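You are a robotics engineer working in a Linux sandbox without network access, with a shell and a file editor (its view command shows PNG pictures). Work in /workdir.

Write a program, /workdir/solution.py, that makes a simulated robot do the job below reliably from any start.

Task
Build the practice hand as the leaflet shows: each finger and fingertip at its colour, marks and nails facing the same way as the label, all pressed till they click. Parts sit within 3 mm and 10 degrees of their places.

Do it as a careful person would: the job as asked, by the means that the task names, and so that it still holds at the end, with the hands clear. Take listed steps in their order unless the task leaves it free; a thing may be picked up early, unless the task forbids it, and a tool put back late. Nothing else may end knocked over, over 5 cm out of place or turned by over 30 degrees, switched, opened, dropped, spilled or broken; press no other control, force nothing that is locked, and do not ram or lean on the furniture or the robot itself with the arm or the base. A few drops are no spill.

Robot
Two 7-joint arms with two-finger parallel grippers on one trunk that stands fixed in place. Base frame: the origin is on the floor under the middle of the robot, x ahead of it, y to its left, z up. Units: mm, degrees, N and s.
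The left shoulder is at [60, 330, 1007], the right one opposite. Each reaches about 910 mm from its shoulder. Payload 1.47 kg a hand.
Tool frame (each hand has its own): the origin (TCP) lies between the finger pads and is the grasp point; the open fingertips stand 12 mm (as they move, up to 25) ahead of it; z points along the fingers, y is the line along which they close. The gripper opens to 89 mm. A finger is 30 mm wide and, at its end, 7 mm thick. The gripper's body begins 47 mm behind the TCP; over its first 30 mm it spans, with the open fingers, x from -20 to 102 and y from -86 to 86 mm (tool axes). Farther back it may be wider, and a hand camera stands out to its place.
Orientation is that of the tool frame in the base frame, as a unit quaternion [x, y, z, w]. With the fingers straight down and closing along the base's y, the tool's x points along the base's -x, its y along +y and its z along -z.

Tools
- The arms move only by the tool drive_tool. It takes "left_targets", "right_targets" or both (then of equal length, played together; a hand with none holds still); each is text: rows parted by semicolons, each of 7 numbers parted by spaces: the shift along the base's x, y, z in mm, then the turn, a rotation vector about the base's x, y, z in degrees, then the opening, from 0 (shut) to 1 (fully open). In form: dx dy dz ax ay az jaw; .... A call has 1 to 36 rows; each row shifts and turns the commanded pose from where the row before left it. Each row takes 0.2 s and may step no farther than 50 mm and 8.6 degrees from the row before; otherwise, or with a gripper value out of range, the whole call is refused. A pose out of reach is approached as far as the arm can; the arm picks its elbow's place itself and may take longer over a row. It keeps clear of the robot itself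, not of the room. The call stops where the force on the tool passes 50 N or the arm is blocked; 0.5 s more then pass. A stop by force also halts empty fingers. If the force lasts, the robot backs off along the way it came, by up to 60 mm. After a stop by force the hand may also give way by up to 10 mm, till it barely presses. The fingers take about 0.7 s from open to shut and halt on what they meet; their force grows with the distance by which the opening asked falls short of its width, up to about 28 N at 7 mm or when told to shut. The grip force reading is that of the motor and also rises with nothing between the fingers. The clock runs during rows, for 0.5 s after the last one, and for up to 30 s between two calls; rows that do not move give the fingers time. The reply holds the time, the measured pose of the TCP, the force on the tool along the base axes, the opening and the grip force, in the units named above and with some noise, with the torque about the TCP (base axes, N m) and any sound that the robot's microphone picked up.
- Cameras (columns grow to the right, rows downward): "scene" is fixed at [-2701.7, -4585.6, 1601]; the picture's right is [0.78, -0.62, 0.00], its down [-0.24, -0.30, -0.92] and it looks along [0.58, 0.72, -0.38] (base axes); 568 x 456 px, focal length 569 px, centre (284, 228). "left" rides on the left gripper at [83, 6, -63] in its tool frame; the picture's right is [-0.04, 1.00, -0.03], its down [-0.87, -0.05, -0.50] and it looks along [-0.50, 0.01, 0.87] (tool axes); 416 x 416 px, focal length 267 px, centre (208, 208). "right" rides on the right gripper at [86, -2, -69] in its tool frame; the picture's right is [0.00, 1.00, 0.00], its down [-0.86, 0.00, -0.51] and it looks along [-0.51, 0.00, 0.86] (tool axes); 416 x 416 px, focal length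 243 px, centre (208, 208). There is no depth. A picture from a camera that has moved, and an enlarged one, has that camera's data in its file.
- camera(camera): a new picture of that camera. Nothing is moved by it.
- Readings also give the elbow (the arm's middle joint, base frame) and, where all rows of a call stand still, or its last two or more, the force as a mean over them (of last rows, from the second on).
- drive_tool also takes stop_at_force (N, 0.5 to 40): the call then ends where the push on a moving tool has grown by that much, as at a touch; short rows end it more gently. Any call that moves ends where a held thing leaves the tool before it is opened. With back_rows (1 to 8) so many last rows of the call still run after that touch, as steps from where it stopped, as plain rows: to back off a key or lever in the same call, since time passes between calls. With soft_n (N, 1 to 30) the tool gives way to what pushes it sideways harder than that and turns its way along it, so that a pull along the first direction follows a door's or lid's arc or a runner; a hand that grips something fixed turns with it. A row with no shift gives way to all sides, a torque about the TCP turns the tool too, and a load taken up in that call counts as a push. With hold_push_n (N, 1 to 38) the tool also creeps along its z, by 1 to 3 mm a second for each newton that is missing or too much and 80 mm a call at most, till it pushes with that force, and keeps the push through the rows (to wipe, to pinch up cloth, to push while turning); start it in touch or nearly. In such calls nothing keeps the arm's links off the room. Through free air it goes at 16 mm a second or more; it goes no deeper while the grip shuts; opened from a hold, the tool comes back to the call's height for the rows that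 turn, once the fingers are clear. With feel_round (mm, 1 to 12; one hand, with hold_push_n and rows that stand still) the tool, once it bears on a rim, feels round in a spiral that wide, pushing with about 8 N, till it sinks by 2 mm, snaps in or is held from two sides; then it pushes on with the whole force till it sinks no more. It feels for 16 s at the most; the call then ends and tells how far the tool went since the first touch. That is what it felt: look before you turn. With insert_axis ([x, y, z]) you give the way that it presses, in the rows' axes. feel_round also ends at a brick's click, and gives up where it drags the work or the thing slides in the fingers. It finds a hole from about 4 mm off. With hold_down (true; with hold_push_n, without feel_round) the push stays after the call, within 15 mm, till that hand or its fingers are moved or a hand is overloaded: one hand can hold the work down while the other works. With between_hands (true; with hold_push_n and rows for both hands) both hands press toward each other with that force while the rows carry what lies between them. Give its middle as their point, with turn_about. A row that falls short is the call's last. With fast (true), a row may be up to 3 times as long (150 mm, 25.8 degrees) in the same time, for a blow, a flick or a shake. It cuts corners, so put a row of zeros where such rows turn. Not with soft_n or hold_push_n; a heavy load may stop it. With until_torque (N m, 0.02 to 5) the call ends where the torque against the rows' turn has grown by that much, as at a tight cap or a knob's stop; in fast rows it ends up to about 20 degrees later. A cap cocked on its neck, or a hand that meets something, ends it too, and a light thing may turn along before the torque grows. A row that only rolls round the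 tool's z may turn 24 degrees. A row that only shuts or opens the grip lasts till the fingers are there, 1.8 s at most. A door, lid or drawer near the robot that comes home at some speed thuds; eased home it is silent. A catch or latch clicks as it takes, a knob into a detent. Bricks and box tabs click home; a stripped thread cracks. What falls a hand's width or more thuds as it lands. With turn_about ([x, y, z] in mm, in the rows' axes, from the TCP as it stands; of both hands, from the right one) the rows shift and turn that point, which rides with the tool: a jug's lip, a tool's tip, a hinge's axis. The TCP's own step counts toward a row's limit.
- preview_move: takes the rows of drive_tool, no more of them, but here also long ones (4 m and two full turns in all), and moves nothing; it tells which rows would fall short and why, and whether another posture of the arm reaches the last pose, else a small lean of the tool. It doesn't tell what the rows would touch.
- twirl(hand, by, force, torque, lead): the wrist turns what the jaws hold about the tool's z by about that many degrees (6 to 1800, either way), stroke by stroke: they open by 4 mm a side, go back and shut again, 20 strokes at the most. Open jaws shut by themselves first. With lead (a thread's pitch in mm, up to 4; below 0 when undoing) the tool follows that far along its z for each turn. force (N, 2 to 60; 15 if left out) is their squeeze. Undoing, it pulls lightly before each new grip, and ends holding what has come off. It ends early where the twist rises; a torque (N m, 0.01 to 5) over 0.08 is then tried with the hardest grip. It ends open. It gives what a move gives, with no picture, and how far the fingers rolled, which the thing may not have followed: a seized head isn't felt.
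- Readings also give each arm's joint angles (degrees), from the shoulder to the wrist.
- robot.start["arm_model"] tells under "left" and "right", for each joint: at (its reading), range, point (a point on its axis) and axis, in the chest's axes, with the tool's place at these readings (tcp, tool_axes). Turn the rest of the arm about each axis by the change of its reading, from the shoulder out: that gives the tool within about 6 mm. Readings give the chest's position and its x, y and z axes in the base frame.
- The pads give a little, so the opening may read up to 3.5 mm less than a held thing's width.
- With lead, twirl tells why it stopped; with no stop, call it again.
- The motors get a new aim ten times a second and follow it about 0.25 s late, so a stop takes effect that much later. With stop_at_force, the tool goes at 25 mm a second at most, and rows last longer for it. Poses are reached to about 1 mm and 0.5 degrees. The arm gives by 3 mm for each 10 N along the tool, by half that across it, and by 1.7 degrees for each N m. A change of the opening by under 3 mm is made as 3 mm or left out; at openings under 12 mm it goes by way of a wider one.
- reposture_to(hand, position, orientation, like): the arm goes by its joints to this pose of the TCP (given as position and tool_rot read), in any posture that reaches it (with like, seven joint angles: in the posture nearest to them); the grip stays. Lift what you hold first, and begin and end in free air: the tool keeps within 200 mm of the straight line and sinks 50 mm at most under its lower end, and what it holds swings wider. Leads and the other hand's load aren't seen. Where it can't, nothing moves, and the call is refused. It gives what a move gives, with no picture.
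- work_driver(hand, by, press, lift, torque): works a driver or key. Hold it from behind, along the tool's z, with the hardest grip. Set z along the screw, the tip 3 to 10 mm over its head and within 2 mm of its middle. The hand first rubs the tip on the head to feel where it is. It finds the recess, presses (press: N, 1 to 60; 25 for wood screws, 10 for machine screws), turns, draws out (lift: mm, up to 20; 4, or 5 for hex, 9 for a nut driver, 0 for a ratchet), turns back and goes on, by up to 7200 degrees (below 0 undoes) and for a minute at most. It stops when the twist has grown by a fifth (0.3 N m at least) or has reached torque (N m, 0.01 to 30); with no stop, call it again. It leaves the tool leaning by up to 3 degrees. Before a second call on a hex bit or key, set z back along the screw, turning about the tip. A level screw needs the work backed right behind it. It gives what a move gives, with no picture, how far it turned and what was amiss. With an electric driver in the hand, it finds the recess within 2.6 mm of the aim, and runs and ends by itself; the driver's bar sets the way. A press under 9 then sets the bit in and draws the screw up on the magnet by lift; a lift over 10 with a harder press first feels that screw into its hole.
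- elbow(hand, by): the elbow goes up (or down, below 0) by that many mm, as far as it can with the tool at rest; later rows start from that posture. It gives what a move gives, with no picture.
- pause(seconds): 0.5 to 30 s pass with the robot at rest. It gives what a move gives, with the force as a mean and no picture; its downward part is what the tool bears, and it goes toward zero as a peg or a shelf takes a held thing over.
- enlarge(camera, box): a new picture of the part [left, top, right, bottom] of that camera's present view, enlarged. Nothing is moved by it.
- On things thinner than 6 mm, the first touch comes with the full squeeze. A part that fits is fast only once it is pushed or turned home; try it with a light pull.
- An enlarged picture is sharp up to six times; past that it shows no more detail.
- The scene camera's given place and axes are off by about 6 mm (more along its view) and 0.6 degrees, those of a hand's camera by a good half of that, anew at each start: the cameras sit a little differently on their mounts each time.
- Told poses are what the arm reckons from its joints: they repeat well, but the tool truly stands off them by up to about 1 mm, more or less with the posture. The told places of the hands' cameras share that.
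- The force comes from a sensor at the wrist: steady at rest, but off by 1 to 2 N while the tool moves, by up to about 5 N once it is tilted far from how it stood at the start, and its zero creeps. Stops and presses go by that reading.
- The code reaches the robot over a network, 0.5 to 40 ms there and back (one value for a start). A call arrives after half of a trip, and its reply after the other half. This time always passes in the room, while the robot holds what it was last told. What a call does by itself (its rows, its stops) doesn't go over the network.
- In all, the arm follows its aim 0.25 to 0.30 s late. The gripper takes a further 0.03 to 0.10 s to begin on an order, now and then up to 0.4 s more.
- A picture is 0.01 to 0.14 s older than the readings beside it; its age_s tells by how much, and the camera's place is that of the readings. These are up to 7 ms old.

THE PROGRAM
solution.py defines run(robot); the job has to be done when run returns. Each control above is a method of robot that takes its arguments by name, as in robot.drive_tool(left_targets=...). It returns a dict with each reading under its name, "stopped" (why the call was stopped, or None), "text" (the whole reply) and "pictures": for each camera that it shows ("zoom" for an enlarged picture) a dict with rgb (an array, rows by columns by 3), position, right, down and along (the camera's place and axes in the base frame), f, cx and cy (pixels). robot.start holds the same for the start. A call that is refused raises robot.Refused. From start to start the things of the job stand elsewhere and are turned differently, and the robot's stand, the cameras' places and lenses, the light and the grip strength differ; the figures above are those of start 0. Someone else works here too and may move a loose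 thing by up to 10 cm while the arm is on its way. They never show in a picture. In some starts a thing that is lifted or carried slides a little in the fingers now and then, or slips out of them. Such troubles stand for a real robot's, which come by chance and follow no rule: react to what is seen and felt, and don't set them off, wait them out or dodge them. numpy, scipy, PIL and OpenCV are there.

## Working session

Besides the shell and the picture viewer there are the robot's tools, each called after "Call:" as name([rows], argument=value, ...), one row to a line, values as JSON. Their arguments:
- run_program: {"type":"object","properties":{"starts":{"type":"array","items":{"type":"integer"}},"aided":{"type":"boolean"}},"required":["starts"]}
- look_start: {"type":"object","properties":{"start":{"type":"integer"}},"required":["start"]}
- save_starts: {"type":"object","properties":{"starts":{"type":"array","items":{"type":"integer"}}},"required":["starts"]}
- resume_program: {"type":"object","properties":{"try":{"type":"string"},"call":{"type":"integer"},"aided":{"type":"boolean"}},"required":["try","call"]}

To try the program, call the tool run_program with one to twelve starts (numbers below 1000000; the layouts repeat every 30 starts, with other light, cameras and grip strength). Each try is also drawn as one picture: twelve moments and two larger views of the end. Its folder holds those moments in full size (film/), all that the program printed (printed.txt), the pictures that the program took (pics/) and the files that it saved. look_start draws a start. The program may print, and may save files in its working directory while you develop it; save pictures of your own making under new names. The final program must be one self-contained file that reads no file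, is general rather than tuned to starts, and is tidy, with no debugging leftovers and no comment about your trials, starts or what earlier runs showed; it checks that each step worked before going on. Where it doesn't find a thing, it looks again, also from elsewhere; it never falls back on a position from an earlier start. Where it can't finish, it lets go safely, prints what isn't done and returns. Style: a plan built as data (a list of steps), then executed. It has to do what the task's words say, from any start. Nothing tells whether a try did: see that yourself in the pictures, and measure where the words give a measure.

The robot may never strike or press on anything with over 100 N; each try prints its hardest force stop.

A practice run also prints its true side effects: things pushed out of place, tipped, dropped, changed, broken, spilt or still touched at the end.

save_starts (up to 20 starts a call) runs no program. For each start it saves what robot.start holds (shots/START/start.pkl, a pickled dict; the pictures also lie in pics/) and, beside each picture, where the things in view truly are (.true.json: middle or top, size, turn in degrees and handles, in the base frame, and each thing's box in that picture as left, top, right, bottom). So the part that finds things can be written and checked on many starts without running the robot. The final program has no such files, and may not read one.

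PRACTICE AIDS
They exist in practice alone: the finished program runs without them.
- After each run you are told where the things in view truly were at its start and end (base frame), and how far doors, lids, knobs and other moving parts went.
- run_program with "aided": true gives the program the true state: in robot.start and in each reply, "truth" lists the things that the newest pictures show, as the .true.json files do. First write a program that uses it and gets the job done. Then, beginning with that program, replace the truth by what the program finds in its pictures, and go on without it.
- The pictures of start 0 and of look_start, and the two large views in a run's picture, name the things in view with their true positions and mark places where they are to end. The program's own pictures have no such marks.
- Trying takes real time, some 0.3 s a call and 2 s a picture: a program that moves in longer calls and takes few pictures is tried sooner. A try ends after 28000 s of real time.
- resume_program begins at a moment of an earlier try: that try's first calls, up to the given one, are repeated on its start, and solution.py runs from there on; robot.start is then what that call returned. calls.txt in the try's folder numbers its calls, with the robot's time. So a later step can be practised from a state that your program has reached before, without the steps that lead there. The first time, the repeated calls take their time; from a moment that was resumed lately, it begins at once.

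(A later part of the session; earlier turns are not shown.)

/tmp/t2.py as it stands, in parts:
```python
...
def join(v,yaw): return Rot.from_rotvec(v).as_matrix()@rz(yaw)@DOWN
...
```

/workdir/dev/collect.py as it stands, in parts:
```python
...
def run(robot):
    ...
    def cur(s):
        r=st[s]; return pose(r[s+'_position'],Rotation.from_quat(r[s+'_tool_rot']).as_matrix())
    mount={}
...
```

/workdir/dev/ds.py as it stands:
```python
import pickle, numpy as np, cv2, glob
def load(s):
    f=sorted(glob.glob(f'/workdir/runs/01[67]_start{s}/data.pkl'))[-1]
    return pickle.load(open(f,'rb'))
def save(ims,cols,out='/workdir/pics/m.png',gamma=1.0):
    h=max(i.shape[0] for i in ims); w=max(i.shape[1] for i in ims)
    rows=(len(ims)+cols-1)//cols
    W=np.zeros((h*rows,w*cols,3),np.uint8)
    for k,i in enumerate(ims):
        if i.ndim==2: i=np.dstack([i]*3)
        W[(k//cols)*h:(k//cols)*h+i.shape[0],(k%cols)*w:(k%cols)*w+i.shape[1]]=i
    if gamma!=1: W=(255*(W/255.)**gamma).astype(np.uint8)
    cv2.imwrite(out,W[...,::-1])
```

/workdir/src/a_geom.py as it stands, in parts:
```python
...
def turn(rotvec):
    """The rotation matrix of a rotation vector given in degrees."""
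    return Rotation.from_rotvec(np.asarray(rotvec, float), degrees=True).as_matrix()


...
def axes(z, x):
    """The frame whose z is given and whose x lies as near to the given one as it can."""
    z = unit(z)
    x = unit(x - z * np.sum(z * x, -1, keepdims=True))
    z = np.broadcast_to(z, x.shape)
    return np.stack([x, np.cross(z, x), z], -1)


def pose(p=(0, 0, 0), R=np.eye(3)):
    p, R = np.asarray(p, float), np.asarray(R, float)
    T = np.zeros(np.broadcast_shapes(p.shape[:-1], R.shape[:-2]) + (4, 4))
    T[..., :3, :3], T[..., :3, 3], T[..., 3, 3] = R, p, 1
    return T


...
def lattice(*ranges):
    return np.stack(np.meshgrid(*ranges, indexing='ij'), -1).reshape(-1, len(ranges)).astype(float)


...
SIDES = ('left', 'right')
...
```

Call:
run_program(starts=[40,41,42,43,44,45,46,47,48,49], aided=true)

```text
start 40: the program ran to its end; ended at 61 s after 46 calls; force stops 0; side effects: none; picture: runs/017_start40/film.png
truly, at the start (base frame, mm): practice hand stand middle [711.0, 72.0, 792.0], turned -80.0 degrees; plastic palm middle [736.0, 368.0, 791.0], turned 15.0 degrees; plastic thumb middle [635.0, -180.0, 783.0], turned 108.0 degrees; plastic index finger middle [691.0, -72.0, 811.0], turned -89.0 degrees; plastic long finger middle [695.0, -272.0, 816.0], turned 91.0 degrees; plastic ring finger middle [692.0, -122.0, 813.0], turned -98.0 degrees; plastic little finger middle [787.0, -111.0, 777.0], turned 32.0 degrees; red fingertip middle [596.0, -90.0, 783.0], turned 127.0 degrees; yellow fingertip middle [600.0, -305.0, 783.0], turned 11.0 degrees; teal fingertip middle [648.0, -91.0, 783.0], turned 137.0 degrees; purple fingertip middle [539.0, -248.0, 777.0], turned 57.0 degrees; pink fingertip middle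 [565.0, -179.0, 783.0], turned -114.0 degrees
truly, at the end (base frame, mm): practice hand stand middle [711.0, 72.0, 792.0], turned -80.0 degrees; plastic palm middle [736.0, 368.0, 791.0], turned 15.0 degrees; plastic thumb middle [635.0, -180.0, 783.0], turned 108.0 degrees; plastic index finger middle [691.0, -72.0, 811.0], turned -89.0 degrees; red fingertip middle [596.0, -90.0, 783.0], turned 127.0 degrees; yellow fingertip middle [600.0, -305.0, 783.0], turned 11.0 degrees; teal fingertip middle [648.0, -91.0, 783.0], turned 137.0 degrees; purple fingertip middle [539.0, -248.0, 777.0], turned 57.0 degrees; pink fingertip middle [565.0, -179.0, 783.0], turned -114.0 degrees; pink parts board middle [653.0, -173.0, 778.0], turned -89.0 degrees; instrument tray middle [779.0, -462.0, 784.0], turned -99.0 degrees; grey parts board middle [711.0, 326.0, 778.0], turned -158.0 degrees; cotton pad middle [815.0, -315.0, 772.0], its own corners [[782.0, -289.0, 772.0], [787.0, -339.0, 772.0], [847.0, -341.0, 772.0], [842.0, -291.0, 772.0]], 100% lying open; practice hand leaflet middle [720.0, 670.0, 901.0], turned -98.0 degrees; practice nail middle [847.0, 281.0, 780.0], turned -79.0 degrees
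truly, parts that move: acetone pump slides from 0 (shut) to 8 (open) mm: -0 at the start, -0 to -0 on the way, -0 at the end

start 41: the program ran to its end; ended at 57 s after 48 calls; force stops 0; side effects: none; picture: runs/017_start41/film.png
truly, at the start (base frame, mm): practice hand stand middle [514.0, 237.0, 773.0], turned -88.0 degrees; plastic palm middle [527.0, 455.0, 812.0], turned 87.0 degrees; plastic thumb middle [663.0, -15.0, 765.0], turned -9.0 degrees; plastic index finger middle [541.0, 108.0, 765.0], turned 17.0 degrees; plastic long finger middle [654.0, -85.0, 797.0], turned -70.0 degrees; plastic ring finger middle [603.0, 57.0, 795.0], turned 117.0 degrees; plastic little finger middle [585.0, -30.0, 765.0], turned -39.0 degrees; red fingertip middle [502.0, 35.0, 774.0], turned 111.0 degrees; yellow fingertip middle [527.0, -135.0, 761.0], turned -127.0 degrees; teal fingertip middle [496.0, 101.0, 764.0], turned 62.0 degrees; purple fingertip middle [538.0, -72.0, 764.0], turned 14.0 degrees; pink fingertip middle [557.0, 5.0, 774.0], turned 123.0 degrees; pink parts board middle [583.0, -4.0, 760.0], turned -70.0 degrees; grey parts board middle [562.0, 474.0, 759.0], turned -55.0 degrees; gel brush middle [692.0, 122.0, 755.0], turned -68.0 degrees; instrument tray middle [760.0, -241.0, 765.0], turned -68.0 degrees
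truly, at the end (base frame, mm): practice hand stand middle [514.0, 237.0, 773.0], turned -88.0 degrees; plastic palm middle [527.0, 455.0, 812.0], turned 87.0 degrees; plastic thumb middle [663.0, -15.0, 765.0], turned -9.0 degrees; plastic index finger middle [541.0, 108.0, 765.0], turned 17.0 degrees; plastic long finger middle [654.0, -85.0, 797.0], turned -70.0 degrees; plastic ring finger middle [603.0, 57.0, 795.0], turned 117.0 degrees; plastic little finger middle [585.0, -30.0, 765.0], turned -39.0 degrees; red fingertip middle [502.0, 35.0, 774.0], turned 111.0 degrees; yellow fingertip middle [527.0, -135.0, 761.0], turned -127.0 degrees; teal fingertip middle [496.0, 101.0, 764.0], turned 62.0 degrees; purple fingertip middle [538.0, -72.0, 764.0], turned 14.0 degrees; pink fingertip middle [557.0, 5.0, 774.0], turned 123.0 degrees; grey parts board middle [562.0, 474.0, 759.0], turned -55.0 degrees; instrument tray middle [760.0, -241.0, 765.0], turned -68.0 degrees; practice nail middle [670.0, 517.0, 761.0], turned -95.0 degrees; practice nail middle [733.0, 440.0, 761.0], turned -55.0 degrees
truly, parts that move: acetone pump slides from 0 (shut) to 8 (open) mm: -0 at the start, -0 to -0 on the way, -0 at the end

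start 42: the program ran to its end; ended at 61 s after 49 calls; force stops 0; side effects: none; picture: runs/017_start42/film.png
truly, at the start (base frame, mm): practice hand stand middle [640.0, 282.0, 777.0], turned -67.0 degrees; plastic palm middle [544.0, 430.0, 776.0], turned -91.0 degrees; plastic thumb middle [664.0, -82.0, 768.0], turned -93.0 degrees; plastic index finger middle [648.0, 138.0, 769.0], turned -169.0 degrees; plastic long finger middle [689.0, 89.0, 801.0], turned 87.0 degrees; plastic ring finger middle [704.0, -60.0, 798.0], turned 98.0 degrees; plastic little finger middle [658.0, 31.0, 768.0], turned -31.0 degrees; red fingertip middle [590.0, 92.0, 768.0], turned -135.0 degrees; yellow fingertip middle [555.0, -89.0, 762.0], turned -174.0 degrees; teal fingertip middle [552.0, 157.0, 762.0], turned -31.0 degrees; purple fingertip middle [586.0, -38.0, 768.0], turned -84.0 degrees; pink fingertip middle [571.0, 34.0, 768.0], turned -150.0 degrees; pink parts board middle [654.0, 35.0, 763.0], turned -84.0 degrees; cotton pad middle [844.0, -26.0, 757.0], its own corners [[811.0, 0.0, 757.0], [816.0, -50.0, 757.0], [876.0, -52.0, 757.0], [871.0, -2.0, 757.0]], 100% lying open; gel brush middle [765.0, 173.0, 758.0], turned -79.0 degrees; cotton pad middle [849.0, -95.0, 757.0], its own corners [[812.0, -75.0, 757.0], [826.0, -124.0, 757.0], [886.0, -115.0, 757.0], [872.0, -67.0, 757.0]], 100% lying open
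truly, at the end (base frame, mm): practice hand stand middle [640.0, 282.0, 777.0], turned -67.0 degrees; plastic palm middle [544.0, 430.0, 776.0], turned -91.0 degrees; grey parts board middle [587.0, 471.0, 763.0], turned -110.0 degrees; gel brush middle [765.0, 173.0, 758.0], turned -79.0 degrees

start 43: the program ran to its end; ended at 57 s after 49 calls; force stops 0; side effects: none; picture: runs/017_start43/film.png
truly, at the start (base frame, mm): practice hand stand middle [652.0, -29.0, 778.0], turned -71.0 degrees; plastic palm middle [722.0, 100.0, 817.0], turned 165.0 degrees; plastic thumb middle [738.0, -189.0, 764.0], turned -171.0 degrees; plastic index finger middle [618.0, -220.0, 796.0], turned 67.0 degrees; plastic long finger middle [612.0, -367.0, 802.0], turned -101.0 degrees; plastic ring finger middle [651.0, -171.0, 799.0], turned -107.0 degrees; plastic little finger middle [700.0, -317.0, 764.0], turned -64.0 degrees; red fingertip middle [573.0, -209.0, 778.0], turned 78.0 degrees; yellow fingertip middle [561.0, -361.0, 769.0], turned 74.0 degrees; teal fingertip middle [580.0, -294.0, 769.0], turned 20.0 degrees; purple fingertip middle [582.0, -170.0, 769.0], turned -102.0 degrees; pink fingertip middle [534.0, -233.0, 769.0], turned 37.0 degrees; pink parts board middle [592.0, -262.0, 764.0], turned -101.0 degrees
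truly, at the end (base frame, mm): practice hand stand middle [652.0, -29.0, 778.0], turned -71.0 degrees; plastic palm middle [722.0, 100.0, 817.0], turned 165.0 degrees; plastic thumb middle [738.0, -189.0, 764.0], turned -171.0 degrees; plastic index finger middle [618.0, -220.0, 796.0], turned 67.0 degrees; plastic long finger middle [612.0, -367.0, 802.0], turned -101.0 degrees; plastic ring finger middle [651.0, -171.0, 799.0], turned -107.0 degrees; plastic little finger middle [700.0, -317.0, 764.0], turned -64.0 degrees; red fingertip middle [573.0, -209.0, 778.0], turned 78.0 degrees; yellow fingertip middle [561.0, -361.0, 769.0], turned 74.0 degrees; teal fingertip middle [580.0, -294.0, 769.0], turned 20.0 degrees; purple fingertip middle [582.0, -170.0, 769.0], turned -102.0 degrees; pink fingertip middle [534.0, -233.0, 769.0], turned 37.0 degrees; pink parts board middle [592.0, -262.0, 764.0], turned -101.0 degrees; cotton pad middle [796.0, -380.0, 758.0], its own corners [[772.0, -345.0, 758.0], [762.0, -394.0, 758.0], [819.0, -415.0, 758.0], [830.0, -366.0, 758.0]], 100% lying open; instrument tray middle [714.0, -639.0, 770.0], turned -138.0 degrees; practice hand leaflet middle [820.0, 516.0, 887.0], turned -99.0 degrees
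truly, parts that move: acetone pump slides from 0 (shut) to 8 (open) mm: -0 at the start, -0 to -0 on the way, -0 at the end
right [52.11 43.38] [ 39.   7.   0. 107. -23.  53. 103.] [23.9, 8.3, 8.7, 103.5, -16.1, 56.4, 48.9] ['right hand out of reach, approached as far as the arm can: row 15 (row 15: the arm would meet the other arm; short by 9.0 mm and 7.0 degrees)']
refused right it found no way there; nothing moved

start 44: the program ran to its end; ended at 64 s after 52 calls; force stops 0; side effects: none; picture: runs/017_start44/film.png
truly, at the start (base frame, mm): practice hand stand middle [698.0, 1.0, 790.0], turned -69.0 degrees; plastic palm middle [749.0, 256.0, 790.0], turned -111.0 degrees; plastic thumb middle [533.0, -321.0, 782.0], turned 65.0 degrees; plastic index finger middle [627.0, -120.0, 782.0], turned 130.0 degrees; plastic long finger middle [632.0, -329.0, 814.0], turned -101.0 degrees; plastic ring finger middle [661.0, -181.0, 812.0], turned 88.0 degrees; plastic little finger middle [687.0, -226.0, 782.0], turned -47.0 degrees; red fingertip middle [547.0, -191.0, 781.0], turned -27.0 degrees; yellow fingertip middle [561.0, -130.0, 781.0], turned -69.0 degrees; teal fingertip middle [605.0, -207.0, 781.0], turned -106.0 degrees; purple fingertip middle [537.0, -238.0, 781.0], turned -142.0 degrees; pink fingertip middle [587.0, -261.0, 781.0], turned -152.0 degrees; pink parts board middle [612.0, -223.0, 777.0], turned -101.0 degrees
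truly, at the end (base frame, mm): practice hand stand middle [698.0, 1.0, 790.0], turned -69.0 degrees; plastic palm middle [749.0, 256.0, 790.0], turned -111.0 degrees; plastic thumb middle [533.0, -321.0, 782.0], turned 65.0 degrees; plastic index finger middle [627.0, -120.0, 782.0], turned 130.0 degrees; plastic long finger middle [632.0, -329.0, 814.0], turned -101.0 degrees; plastic ring finger middle [661.0, -181.0, 812.0], turned 88.0 degrees; plastic little finger middle [687.0, -226.0, 782.0], turned -47.0 degrees; red fingertip middle [547.0, -191.0, 781.0], turned -27.0 degrees; yellow fingertip middle [561.0, -130.0, 781.0], turned -69.0 degrees; teal fingertip middle [605.0, -207.0, 781.0], turned -106.0 degrees; purple fingertip middle [537.0, -238.0, 781.0], turned -142.0 degrees; pink fingertip middle [587.0, -261.0, 781.0], turned -152.0 degrees; pink parts board middle [612.0, -223.0, 777.0], turned -101.0 degrees; instrument tray middle [689.0, -569.0, 782.0], turned -55.0 degrees; cotton pad middle [797.0, -336.0, 771.0], its own corners [[773.0, -301.0, 770.0], [763.0, -350.0, 770.0], [820.0, -371.0, 770.0], [830.0, -322.0, 770.0]], 100% lying open; practice hand leaflet middle [808.0, 563.0, 900.0], turned -103.0 degrees
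right [5.44 3.63] [ 39.   8.   0. 105. -22.  55. 102.] [-18.6, 17.5, 64.6, 103.5, -39.4, 61.3, 108.9] ['right hand out of reach, approached as far as the arm can: row 20 (row 20: the arm would meet the other arm; short by 4.0 mm and 4.0 degrees)']
refused right it found no way there; nothing moved

start 45: the program ran to its end; ended at 57 s after 46 calls; force stops 0; side effects: none; picture: runs/017_start45/film.png
truly, at the start (base frame, mm): practice hand stand middle [695.0, 114.0, 789.0], turned 165.0 degrees; plastic palm middle [644.0, 419.0, 789.0], turned -53.0 degrees; plastic thumb middle [779.0, -83.0, 775.0], turned 145.0 degrees; plastic index finger middle [720.0, -14.0, 781.0], turned -3.0 degrees; plastic long finger middle [703.0, -229.0, 813.0], turned 93.0 degrees; plastic ring finger middle [696.0, -79.0, 811.0], turned -87.0 degrees; plastic little finger middle [734.0, -159.0, 781.0], turned -140.0 degrees; red fingertip middle [617.0, -22.0, 780.0], turned 54.0 degrees; yellow fingertip middle [654.0, -204.0, 780.0], turned 62.0 degrees; teal fingertip middle [585.0, -130.0, 780.0], turned -83.0 degrees; purple fingertip middle [607.0, -201.0, 790.0], turned 96.0 degrees; pink fingertip middle [631.0, -58.0, 780.0], turned 123.0 degrees; pink parts board middle [658.0, -131.0, 776.0], turned -87.0 degrees; grey parts board middle [690.0, 359.0, 775.0], turned -98.0 degrees
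truly, at the end (base frame, mm): practice hand stand middle [695.0, 114.0, 789.0], turned 165.0 degrees; plastic palm middle [644.0, 419.0, 789.0], turned -53.0 degrees; plastic index finger middle [720.0, -14.0, 781.0], turned -3.0 degrees; plastic ring finger middle [696.0, -79.0, 811.0], turned -87.0 degrees; plastic little finger middle [734.0, -159.0, 781.0], turned -140.0 degrees; red fingertip middle [617.0, -22.0, 780.0], turned 54.0 degrees; teal fingertip middle [585.0, -130.0, 780.0], turned -83.0 degrees; pink fingertip middle [631.0, -58.0, 780.0], turned 123.0 degrees; grey parts board middle [690.0, 359.0, 775.0], turned -98.0 degrees; pink parts board middle [658.0, -131.0, 776.0], turned -87.0 degrees; practice nail middle [823.0, 357.0, 777.0], turned -76.0 degrees; instrument tray middle [878.0, -448.0, 781.0], turned -74.0 degrees; practice hand leaflet middle [686.0, 696.0, 899.0], turned -97.0 degrees
truly, parts that move: acetone pump slides from 0 (shut) to 8 (open) mm: -0 at the start, -0 to -0 on the way, -0 at the end

start 46: the program ran to its end; ended at 67 s after 50 calls; force stops 0; side effects: none; picture: runs/017_start46/film.png
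truly, at the start (base frame, mm): practice hand stand middle [681.0, 228.0, 792.0], turned -27.0 degrees; plastic palm middle [635.0, 453.0, 791.0], turned 50.0 degrees; plastic thumb middle [600.0, -169.0, 777.0], turned -4.0 degrees; plastic index finger middle [631.0, 112.0, 783.0], turned 41.0 degrees; plastic long finger middle [687.0, 60.0, 816.0], turned 103.0 degrees; plastic ring finger middle [722.0, -86.0, 813.0], turned 108.0 degrees; plastic little finger middle [699.0, 12.0, 806.0], turned -83.0 degrees; red fingertip middle [607.0, 30.0, 792.0], turned 115.0 degrees; teal fingertip middle [584.0, 97.0, 783.0], turned 95.0 degrees; pink fingertip middle [598.0, -17.0, 792.0], turned 96.0 degrees; grey parts board middle [623.0, 420.0, 778.0], turned -77.0 degrees; practice nail middle [831.0, 348.0, 780.0], turned -110.0 degrees; practice nail middle [821.0, 451.0, 780.0], turned -122.0 degrees
truly, at the end (base frame, mm): practice hand stand middle [681.0, 228.0, 792.0], turned -27.0 degrees; plastic palm middle [635.0, 453.0, 791.0], turned 50.0 degrees; plastic thumb middle [600.0, -169.0, 777.0], turned -4.0 degrees; plastic index finger middle [631.0, 112.0, 783.0], turned 41.0 degrees; plastic long finger middle [687.0, 60.0, 816.0], turned 103.0 degrees; plastic ring finger middle [722.0, -86.0, 813.0], turned 108.0 degrees; plastic little finger middle [699.0, 12.0, 806.0], turned -83.0 degrees; red fingertip middle [607.0, 30.0, 792.0], turned 115.0 degrees; teal fingertip middle [584.0, 97.0, 783.0], turned 95.0 degrees; pink fingertip middle [598.0, -17.0, 792.0], turned 96.0 degrees; grey parts board middle [623.0, 420.0, 778.0], turned -77.0 degrees; practice nail middle [831.0, 348.0, 780.0], turned -110.0 degrees; practice nail middle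 [821.0, 451.0, 780.0], turned -122.0 degrees

start 47: the program ran to its end; ended at 62 s after 50 calls; force stops 0; side effects: none; picture: runs/017_start47/film.png
truly, at the start (base frame, mm): practice hand stand middle [592.0, 92.0, 774.0], turned 76.0 degrees; plastic palm middle [697.0, 332.0, 774.0], turned -154.0 degrees; plastic thumb middle [564.0, -255.0, 760.0], turned -106.0 degrees; plastic index finger middle [622.0, -33.0, 766.0], turned -101.0 degrees; plastic long finger middle [716.0, -237.0, 798.0], turned 98.0 degrees; plastic ring finger middle [694.0, -88.0, 796.0], turned -82.0 degrees; plastic little finger middle [732.0, -154.0, 766.0], turned 164.0 degrees; red fingertip middle [606.0, -111.0, 765.0], turned -173.0 degrees; yellow fingertip middle [574.0, -66.0, 765.0], turned -140.0 degrees; teal fingertip middle [624.0, -182.0, 765.0], turned 83.0 degrees; purple fingertip middle [562.0, -173.0, 759.0], turned 110.0 degrees; pink fingertip middle [615.0, -229.0, 765.0], turned 138.0 degrees; grey parts board middle [674.0, 280.0, 760.0], turned -98.0 degrees; pink parts board middle [662.0, -144.0, 761.0], turned -82.0 degrees
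truly, at the end (base frame, mm): practice hand stand middle [592.0, 92.0, 774.0], turned 76.0 degrees; plastic palm middle [697.0, 332.0, 774.0], turned -154.0 degrees; plastic thumb middle [564.0, -255.0, 760.0], turned -106.0 degrees; plastic index finger middle [622.0, -33.0, 766.0], turned -101.0 degrees; plastic ring finger middle [694.0, -88.0, 796.0], turned -82.0 degrees; plastic little finger middle [732.0, -154.0, 766.0], turned 164.0 degrees; red fingertip middle [606.0, -111.0, 765.0], turned -173.0 degrees; yellow fingertip middle [574.0, -66.0, 765.0], turned -140.0 degrees; teal fingertip middle [624.0, -182.0, 765.0], turned 83.0 degrees; purple fingertip middle [562.0, -173.0, 759.0], turned 110.0 degrees; pink fingertip middle [615.0, -229.0, 765.0], turned 138.0 degrees; instrument tray middle [781.0, -446.0, 766.0], turned -74.0 degrees; grey parts board middle [674.0, 280.0, 760.0], turned -98.0 degrees; pink parts board middle [662.0, -144.0, 761.0], turned -82.0 degrees; cotton pad middle [829.0, -288.0, 755.0], its own corners [[793.0, -265.0, 754.0], [804.0, -315.0, 754.0], [864.0, -310.0, 754.0], [854.0, -261.0, 754.0]], 100% lying open; practice hand leaflet middle [641.0, 684.0, 884.0], turned -87.0 degrees

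start 48: the program ran to its end; ended at 62 s after 48 calls; force stops 0; side effects: none; picture: runs/017_start48/film.png
truly, at the start (base frame, mm): practice hand stand middle [647.0, 114.0, 792.0], turned -105.0 degrees; plastic palm middle [632.0, 344.0, 791.0], turned 101.0 degrees; plastic thumb middle [551.0, -205.0, 784.0], turned 13.0 degrees; plastic index finger middle [729.0, -47.0, 778.0], turned 141.0 degrees; plastic long finger middle [611.0, -224.0, 816.0], turned -97.0 degrees; plastic ring finger middle [639.0, -76.0, 813.0], turned 79.0 degrees; plastic little finger middle [657.0, -174.0, 783.0], turned 158.0 degrees; red fingertip middle [580.0, -66.0, 783.0], turned 13.0 degrees; yellow fingertip middle [578.0, -200.0, 783.0], turned 69.0 degrees; teal fingertip middle [507.0, -185.0, 783.0], turned 144.0 degrees; purple fingertip middle [544.0, -5.0, 783.0], turned 57.0 degrees; pink fingertip middle [529.0, -73.0, 783.0], turned -88.0 degrees; pink parts board middle [590.0, -118.0, 778.0], turned -101.0 degrees; grey parts board middle [666.0, 324.0, 778.0], turned -83.0 degrees
truly, at the end (base frame, mm): practice hand stand middle [647.0, 114.0, 792.0], turned -105.0 degrees; plastic palm middle [632.0, 344.0, 791.0], turned 101.0 degrees; plastic thumb middle [551.0, -205.0, 784.0], turned 13.0 degrees; plastic index finger middle [729.0, -47.0, 778.0], turned 141.0 degrees; plastic long finger middle [611.0, -224.0, 816.0], turned -97.0 degrees; plastic ring finger middle [639.0, -76.0, 813.0], turned 79.0 degrees; plastic little finger middle [657.0, -174.0, 783.0], turned 158.0 degrees; red fingertip middle [580.0, -66.0, 783.0], turned 13.0 degrees; yellow fingertip middle [578.0, -200.0, 783.0], turned 69.0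 degrees; teal fingertip middle [507.0, -185.0, 783.0], turned 144.0 degrees; purple fingertip middle [544.0, -5.0, 783.0], turned 57.0 degrees; pink fingertip middle [529.0, -73.0, 783.0], turned -88.0 degrees; instrument tray middle [747.0, -446.0, 784.0], turned -99.0 degrees; grey parts board middle [666.0, 324.0, 778.0], turned -83.0 degrees; pink parts board middle [590.0, -118.0, 778.0], turned -101.0 degrees; cotton pad middle [774.0, -283.0, 772.0], its own corners [[741.0, -256.0, 772.0], [745.0, -306.0, 772.0], [805.0, -310.0, 772.0], [802.0, -260.0, 772.0]], 100% lying open
truly, parts that move: acetone pump slides from 0 (shut) to 8 (open) mm: -0 at the start, -0 to -0 on the way, -0 at the end

start 49: the program ran to its end; ended at 57 s after 49 calls; force stops 0; side effects: none; picture: runs/017_start49/film.png
truly, at the start (base frame, mm): practice hand stand middle [720.0, 101.0, 777.0], turned -83.0 degrees; plastic palm middle [748.0, 227.0, 816.0], turned 167.0 degrees; plastic thumb middle [633.0, -317.0, 763.0], turned -98.0 degrees; plastic index finger middle [764.0, -17.0, 766.0], turned 48.0 degrees; plastic long finger middle [710.0, -215.0, 801.0], turned 86.0 degrees; plastic ring finger middle [708.0, -65.0, 798.0], turned 91.0 degrees; plastic little finger middle [680.0, -169.0, 768.0], turned 164.0 degrees; red fingertip middle [635.0, -177.0, 768.0], turned -115.0 degrees; yellow fingertip middle [681.0, -84.0, 768.0], turned 168.0 degrees; teal fingertip middle [595.0, -77.0, 768.0], turned -119.0 degrees; purple fingertip middle [597.0, -208.0, 768.0], turned 178.0 degrees; pink fingertip middle [669.0, -31.0, 768.0], turned 62.0 degrees; pink parts board middle [669.0, -116.0, 763.0], turned -89.0 degrees
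truly, at the end (base frame, mm): practice hand stand middle [720.0, 101.0, 777.0], turned -83.0 degrees; plastic palm middle [748.0, 227.0, 816.0], turned 167.0 degrees; plastic thumb middle [633.0, -317.0, 763.0], turned -98.0 degrees; plastic index finger middle [764.0, -17.0, 766.0], turned 48.0 degrees; plastic long finger middle [710.0, -215.0, 801.0], turned 86.0 degrees; plastic ring finger middle [708.0, -65.0, 798.0], turned 91.0 degrees; plastic little finger middle [680.0, -169.0, 768.0], turned 164.0 degrees; red fingertip middle [635.0, -177.0, 768.0], turned -115.0 degrees; yellow fingertip middle [681.0, -84.0, 768.0], turned 168.0 degrees; teal fingertip middle [595.0, -77.0, 768.0], turned -119.0 degrees; purple fingertip middle [597.0, -208.0, 768.0], turned 178.0 degrees; pink fingertip middle [669.0, -31.0, 768.0], turned 62.0 degrees; instrument tray middle [792.0, -444.0, 769.0], turned -116.0 degrees; grey parts board middle [691.0, 280.0, 763.0], turned -86.0 degrees; pink parts board middle [669.0, -116.0, 763.0], turned -89.0 degrees; cotton pad middle [832.0, -297.0, 757.0], its own corners [[799.0, -270.0, 757.0], [803.0, -320.0, 757.0], [864.0, -324.0, 757.0], [860.0, -274.0, 757.0]], 100% lying open
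truly, parts that move: acetone pump slides from 0 (shut) to 8 (open) mm: -0 at the start, -0 to -0 on the way, -0 at the end
```

```bash
cd /workdir && cat > src/b_views.py <<'EOF'


# ---------------------------------------------------------------- pictures

def sample(image, at, outside=0.0):
    """The image's values at any array of (column, row) places."""
    flat = np.clip(at.reshape(-1, 2), -9, 9999).astype(np.float32)
    grid = np.concatenate([flat, np.zeros((-len(flat) % 512 or 512, 2), np.float32)]).reshape(-1, 512, 2)
    values = cv2.remap(image, grid, None, cv2.INTER_LINEAR, borderValue=(outside,) * 4)
    return values.reshape((-1,) + image.shape[2:])[:len(flat)].reshape(at.shape[:-1] + image.shape[2:])


def blur(image, sigma):
    return cv2.GaussianBlur(image, (0, 0), sigma)


def camera_pose(picture):
    return pose(picture['position'], axes(np.array(picture['along']), np.array(picture['right'])))


class View:
    """A picture from a hand's camera, and how that hand stood."""

    def __init__(self, picture, side, tool, opening, correction=np.eye(4)):
        self.side, self.tool, self.opening = side, tool, opening
        self.rgb = np.asarray(picture['rgb'], np.float32)
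        self.size = np.array(self.rgb.shape[1::-1])
        self.f, self.centre = picture['f'], np.array([picture['cx'], picture['cy']]) - 0.5
        self.told = camera_pose(picture)
        self.camera = self.told @ correction
        self.odds = {}

    @property
    def eye(self):
        return self.camera[:3, 3]

    def pixels(self, local):
        return self.centre + self.f * local[..., :2] / np.maximum(local[..., 2:], 1)

    def project(self, points):
        return self.pixels((points - self.eye) @ self.camera[:3, :3])

    def shows(self, points, border=0):
        at = self.project(points)
        return np.all((at > border) & (at < self.size - 1 - border), -1)

    def sightlines(self, at):
        """Directions through these pixels in the camera's axes, one unit deep."""
        return np.concatenate([(at - self.centre) / self.f, np.ones(at.shape[:-1] + (1,))], -1)

    def on_level(self, at, z):
        return meet_level(self.camera, self.sightlines(at), z)


def meet_level(camera, sightlines, z):
    rays = sightlines @ np.swapaxes(camera[..., :3, :3], -1, -2)
    return camera[..., :3, 3] + rays * ((z - camera[..., 2, 3]) / np.minimum(rays[..., 2], -1e-3))[..., None]


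# ---------------------------------------------------------------- the cameras' true seats and the table's height

ZONE = np.array([[380.0, -560], [960, 680]])


def zone_grid(step, z):
    xs, ys = (np.arange(*span, step) for span in ZONE.T)
    return lattice(xs, ys, [z]).reshape(len(xs), len(ys), 3)


def grain(view, grid):
    """The view's fine pattern, laid out on a level grid and evened in contrast."""
    at = view.project(grid)
    grey = sample(blur(view.rgb.mean(2), 0.6), at)
    fine = grey - blur(grey, 3)
    return fine / np.sqrt(blur(fine**2, 6) + 9) * view.shows(grid, 3)


def rough_table_height(views):
    """The level at which the views agree best."""
    def agreement(z):
        a, b = (grain(view, zone_grid(3, z)) for view in views)
        return np.sum(np.maximum(blur(a * b, 5), 0)**2)
    return max(np.arange(680, 850, 5.0), key=agreement)


def matched_spots(views, z, slack):
    """Spots of the table's pattern that two views share: both views' numbers and sightlines."""
    step, half = 1.2, 16
    grid, reach = zone_grid(step, z), int(slack / step) + half
    flats = [grain(view, grid) for view in views]
    rich = [cv2.blur(flat**2, (2 * half + 1,) * 2) > 0.7 for flat in flats]
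    spots = []
    for r, c in product(*(range(reach, n - reach, 30) for n in grid.shape[:2])):
        for i, j in combinations([k for k in range(len(views)) if rich[k][r, c]], 2):
            fit = cv2.matchTemplate(flats[j][r - reach:r + reach + 1, c - reach:c + reach + 1],
                                    flats[i][r - half:r + half + 1, c - half:c + half + 1], cv2.TM_CCOEFF_NORMED)
            peak = np.unravel_index(fit.argmax(), fit.shape)
            if fit[peak] < 0.5 or min(peak) == 0 or max(peak) == len(fit) - 1:
                continue
            shift = np.zeros(3)
            for axis, line in enumerate((fit[:, peak[1]], fit[peak[0]])):
                shift[axis] = step * (peak[axis] + vertex(*line[peak[axis] - 1:peak[axis] + 2]) + half - reach)
            spots.append([i, j, *views[i].sightlines(views[i].project(grid[r, c])),
                          *views[j].sightlines(views[j].project(grid[r, c] + shift))])
    return np.array(spots).reshape(-1, 8)


def vertex(before, peak, after):
    return 0.5 * (after - before) / np.maximum(2 * peak - before - after, 1e-6)


def calibrate(views, z):
    """Corrects each camera's told seat so that all views agree on the table's pattern."""
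    told = np.array([view.told for view in views])
    owner = np.array([SIDES.index(view.side) for view in views])
    leeway = np.tile([2.5, 2.5, 2.5, 0.3, 0.3, 0.3], 2)
    guess = np.append(np.zeros(12), z)

    def corrections(x):
        seats = x[:12].reshape(2, 6)
        return pose(seats[:, :3], turn(seats[:, 3:]))

    def misfit(x, spots):
        cameras = told @ corrections(x)[owner]
        a, b = (meet_level(cameras[spots[:, k].astype(int)], spots[:, None, 2 + 3 * k:5 + 3 * k].swapaxes(0, 1)[0][:, None], x[12])
                for k in (0, 1))
        return a, b
EOF
python - <<'EOF'
s=open('/workdir/src/b_views.py').read()
i=s.index("    def misfit(x, spots):")
s=s[:i]+'''    def misfit(x, spots):
        cameras = told @ corrections(x)[owner]
        a, b = (meet_level(cameras[spots[:, k].astype(int)], spots[:, 2 + 3 * k:5 + 3 * k], x[12]) for k in (0, 1))
        return np.append((a - b)[:, :2], 0.5 * x[:12] / leeway)

    for slack in (22, 5):
        spots = matched_spots(views, guess[12], slack)
        for scale in (3, 0.5):
            guess = least_squares(misfit, guess, args=(spots,), loss='cauchy', f_scale=scale).x
        for view, k in zip(views, owner):
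            view.camera = view.told @ corrections(guess)[k]
    global DBG; DBG=(len(spots), np.median(abs(misfit(guess,spots))), guess)
    return dict(zip(SIDES, corrections(guess))), guess[12]
'''
s=s.replace("rays = sightlines @ np.swapaxes(camera[..., :3, :3], -1, -2)","rays = (camera[..., :3, :3] @ sightlines[..., None])[..., 0]")
open('/workdir/src/b_views.py','w').write(s)
EOF
cat > dev/lib.py <<'EOF'
import glob, sys, pickle, time, os
sys.path.insert(0,'/workdir/dev')
_src=''.join(open(f).read() for f in sorted(glob.glob('/workdir/src/*.py')))
open(f'/tmp/cat_{os.getpid()}.py','w').write(_src)
exec(compile(_src,f'/tmp/cat_{os.getpid()}.py','exec'))
from ds import load, save
np.set_printoptions(precision=2,suppress=True,linewidth=170)
STARTS=list(range(10))+list(range(40,50))
def mkviews(d):
    out=[]
    for p in d['pics']:
        v=View(p['pic'],p['side'],p['tool'],p['opening']); v.name=p['name']; out.append(v)
    return out
EOF
cat > dev/t_cal.py <<'EOF'
exec(open('/workdir/dev/lib.py').read())
res={}
for s in STARTS:
    d=load(s); V=mkviews(d); t=time.time()
    z0=rough_table_height(V[:2]); t1=time.time()
    W=[v for v in V if v.name=='wide']
    c,z=calibrate(W,z0); res[s]=(c,z)
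    print(s,z0,'z %.1f'%z,d['truth']['practice hand stand']['foot_top_z'][0],DBG[0],'%.2f'%DBG[1],DBG[2][:12],'%.1f %.1f'%(t1-t,time.time()-t1))
pickle.dump(res,open('/workdir/dev/cal.pkl','wb'))
EOF
python dev/t_cal.py
```

```text
0 765.0 z 756.4 757.0 687 0.32 [ 1.11 -0.35  7.86 -0.02  0.3   0.14 -2.64  0.38  1.14 -0.1   0.02 -0.15] 0.7 0.9
1 765.0 z 760.8 762.0 747 0.12 [ 3.14  2.07 -0.    0.05  0.16  0.07 -1.84  1.33 -0.47  0.05  0.09 -0.11] 0.6 0.8
2 775.0 z 768.3 769.0 589 0.19 [-0.19  3.3   4.55  0.19  0.34 -0.04  2.08 -1.08 -4.69 -0.09 -0.57 -0.07] 0.6 0.7
3 680.0 z 732.0 763.0 71 0.24 [-22.95 -22.59  -3.54  -1.92   1.66   3.65  -1.5   12.46 -19.4    0.96  -2.29   4.67] 0.6 0.9
4 755.0 z 767.1 768.0 765 0.18 [-4.84  3.31  2.66 -0.18 -0.11  0.33  2.61  3.46 -3.84  0.2  -0.03  0.22] 0.5 0.8
5 755.0 z 753.0 759.0 664 0.16 [-0.46  4.01 -3.21  0.19  0.19 -0.08 -0.53  2.38  3.38  0.06  0.22 -0.16] 0.5 0.8
6 755.0 z 760.3 759.0 524 0.22 [-0.42  0.9  -5.77 -0.3  -0.08  0.25  2.77  1.16  2.84 -0.16 -0.03  0.22] 0.5 0.7
7 755.0 z 759.8 758.0 825 0.13 [ 3.69  0.23 -6.85  0.12 -0.1  -0.18 -0.02  0.69 -6.09  0.11  0.07  0.28] 0.6 0.8
8 800.0 z 779.8 753.0 257 0.17 [  1.25   0.64 -16.9   -0.05   0.2    0.24  -2.95   3.03  -0.23   0.06   0.07   0.37] 0.5 0.8
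9 760.0 z 756.2 761.0 737 0.26 [-4.94 -4.71  4.01  0.13  0.07 -0.41  1.83  1.21  0.65 -0.21  0.55 -0.75] 0.6 0.8
40 770.0 z 767.4 769.0 598 0.24 [-0.3  -1.01  4.95 -0.4   0.24  0.   -3.03  1.28 -2.3  -0.14  0.11 -0.11] 0.5 0.7
41 780.0 z 750.1 750.0 1035 0.13 [-2.   -1.52  1.53 -0.27  0.08  0.07 -1.6  -3.75 -0.56  0.27  0.06  0.02] 0.5 0.9
42 725.0 z 753.4 754.0 963 0.25 [-1.76 -1.5  -2.95  0.28  0.25  0.33  2.86  3.3  -7.53 -0.07 -0.09 -0.29] 0.6 0.9
43 755.0 z 752.8 755.0 454 0.25 [-2.35 -1.91  4.04  0.11  0.04  0.27  4.99  0.55 -3.33  0.15  0.02  0.48] 0.5 0.7
44 685.0 z 761.1 767.0 63 0.07 [  0.47   0.33 180.75  -0.04  10.78   1.36  -0.4    0.2    0.29   0.19   0.28  -0.04] 0.5 0.8
45 695.0 z 710.1 766.0 134 0.13 [ 0.64  2.13 40.35  0.21 -0.08 -0.6   5.56  0.47 -6.68  0.18 -0.51  0.4 ] 0.6 0.8
46 775.0 z 766.6 769.0 677 0.18 [ 0.91  1.6   1.96  0.    0.06 -0.11  3.94 -0.78  1.43 -0.33 -0.03 -0.32] 0.6 0.8
47 755.0 z 749.9 751.0 844 0.41 [ 1.55  2.13  4.32 -0.06  0.26 -0.16 -0.48  1.24 -4.45 -0.32 -0.11 -0.1 ] 0.6 0.9
48 770.0 z 768.3 769.0 695 0.24 [-1.83 -0.46  5.84  0.08  0.21 -0.37  1.91  3.95 -1.94 -0.25  0.17 -0.57] 0.5 0.8
49 760.0 z 759.2 754.0 692 0.33 [  0.75   0.21 -13.16  -0.2    0.05   0.73  -1.02   6.22 -13.09   0.32   0.06   0.45] 0.6 0.9
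```

```bash
cd /workdir && cat > dev/t_col.py <<'EOF'
exec(open('/workdir/dev/lib.py').read())
ims=[];hs=[]
for s in STARTS:
    d=load(s); V=mkviews(d)
    Z=[v for v in V if v.name in('board','stand','palm') or v.name.startswith('close')]
    ims.append(cv2.resize([v for v in V if v.name=='board'][2].rgb.astype(np.uint8),(312,312),interpolation=cv2.INTER_AREA))
    L=np.concatenate([np.log(blur(v.rgb,1.2)+4).reshape(-1,3) for v in Z])
    L=L[L.max(1)>np.log(60)]
    a=L[:,0]-L[:,1]; b=L[:,2]-L[:,1]
    H=np.histogram2d(b,a,bins=312,range=[[-0.4,0.4],[-0.3,0.5]])[0]
    im=cv2.applyColorMap((np.log1p(H)/np.log1p(H.max())*255).astype(np.uint8),cv2.COLORMAP_INFERNO)[...,::-1].copy()
    for k in range(9): cv2.line(im,(k*39,0),(k*39,6),(255,255,255)); cv2.line(im,(0,k*39),(6,k*39),(255,255,255))
    cv2.circle(im,(117,156),2,(0,255,0))
    hs.append(im)
save(ims,5); save(hs,5,'pics/m2.png')
EOF
python dev/t_col.py
```

```text
(no output)
```

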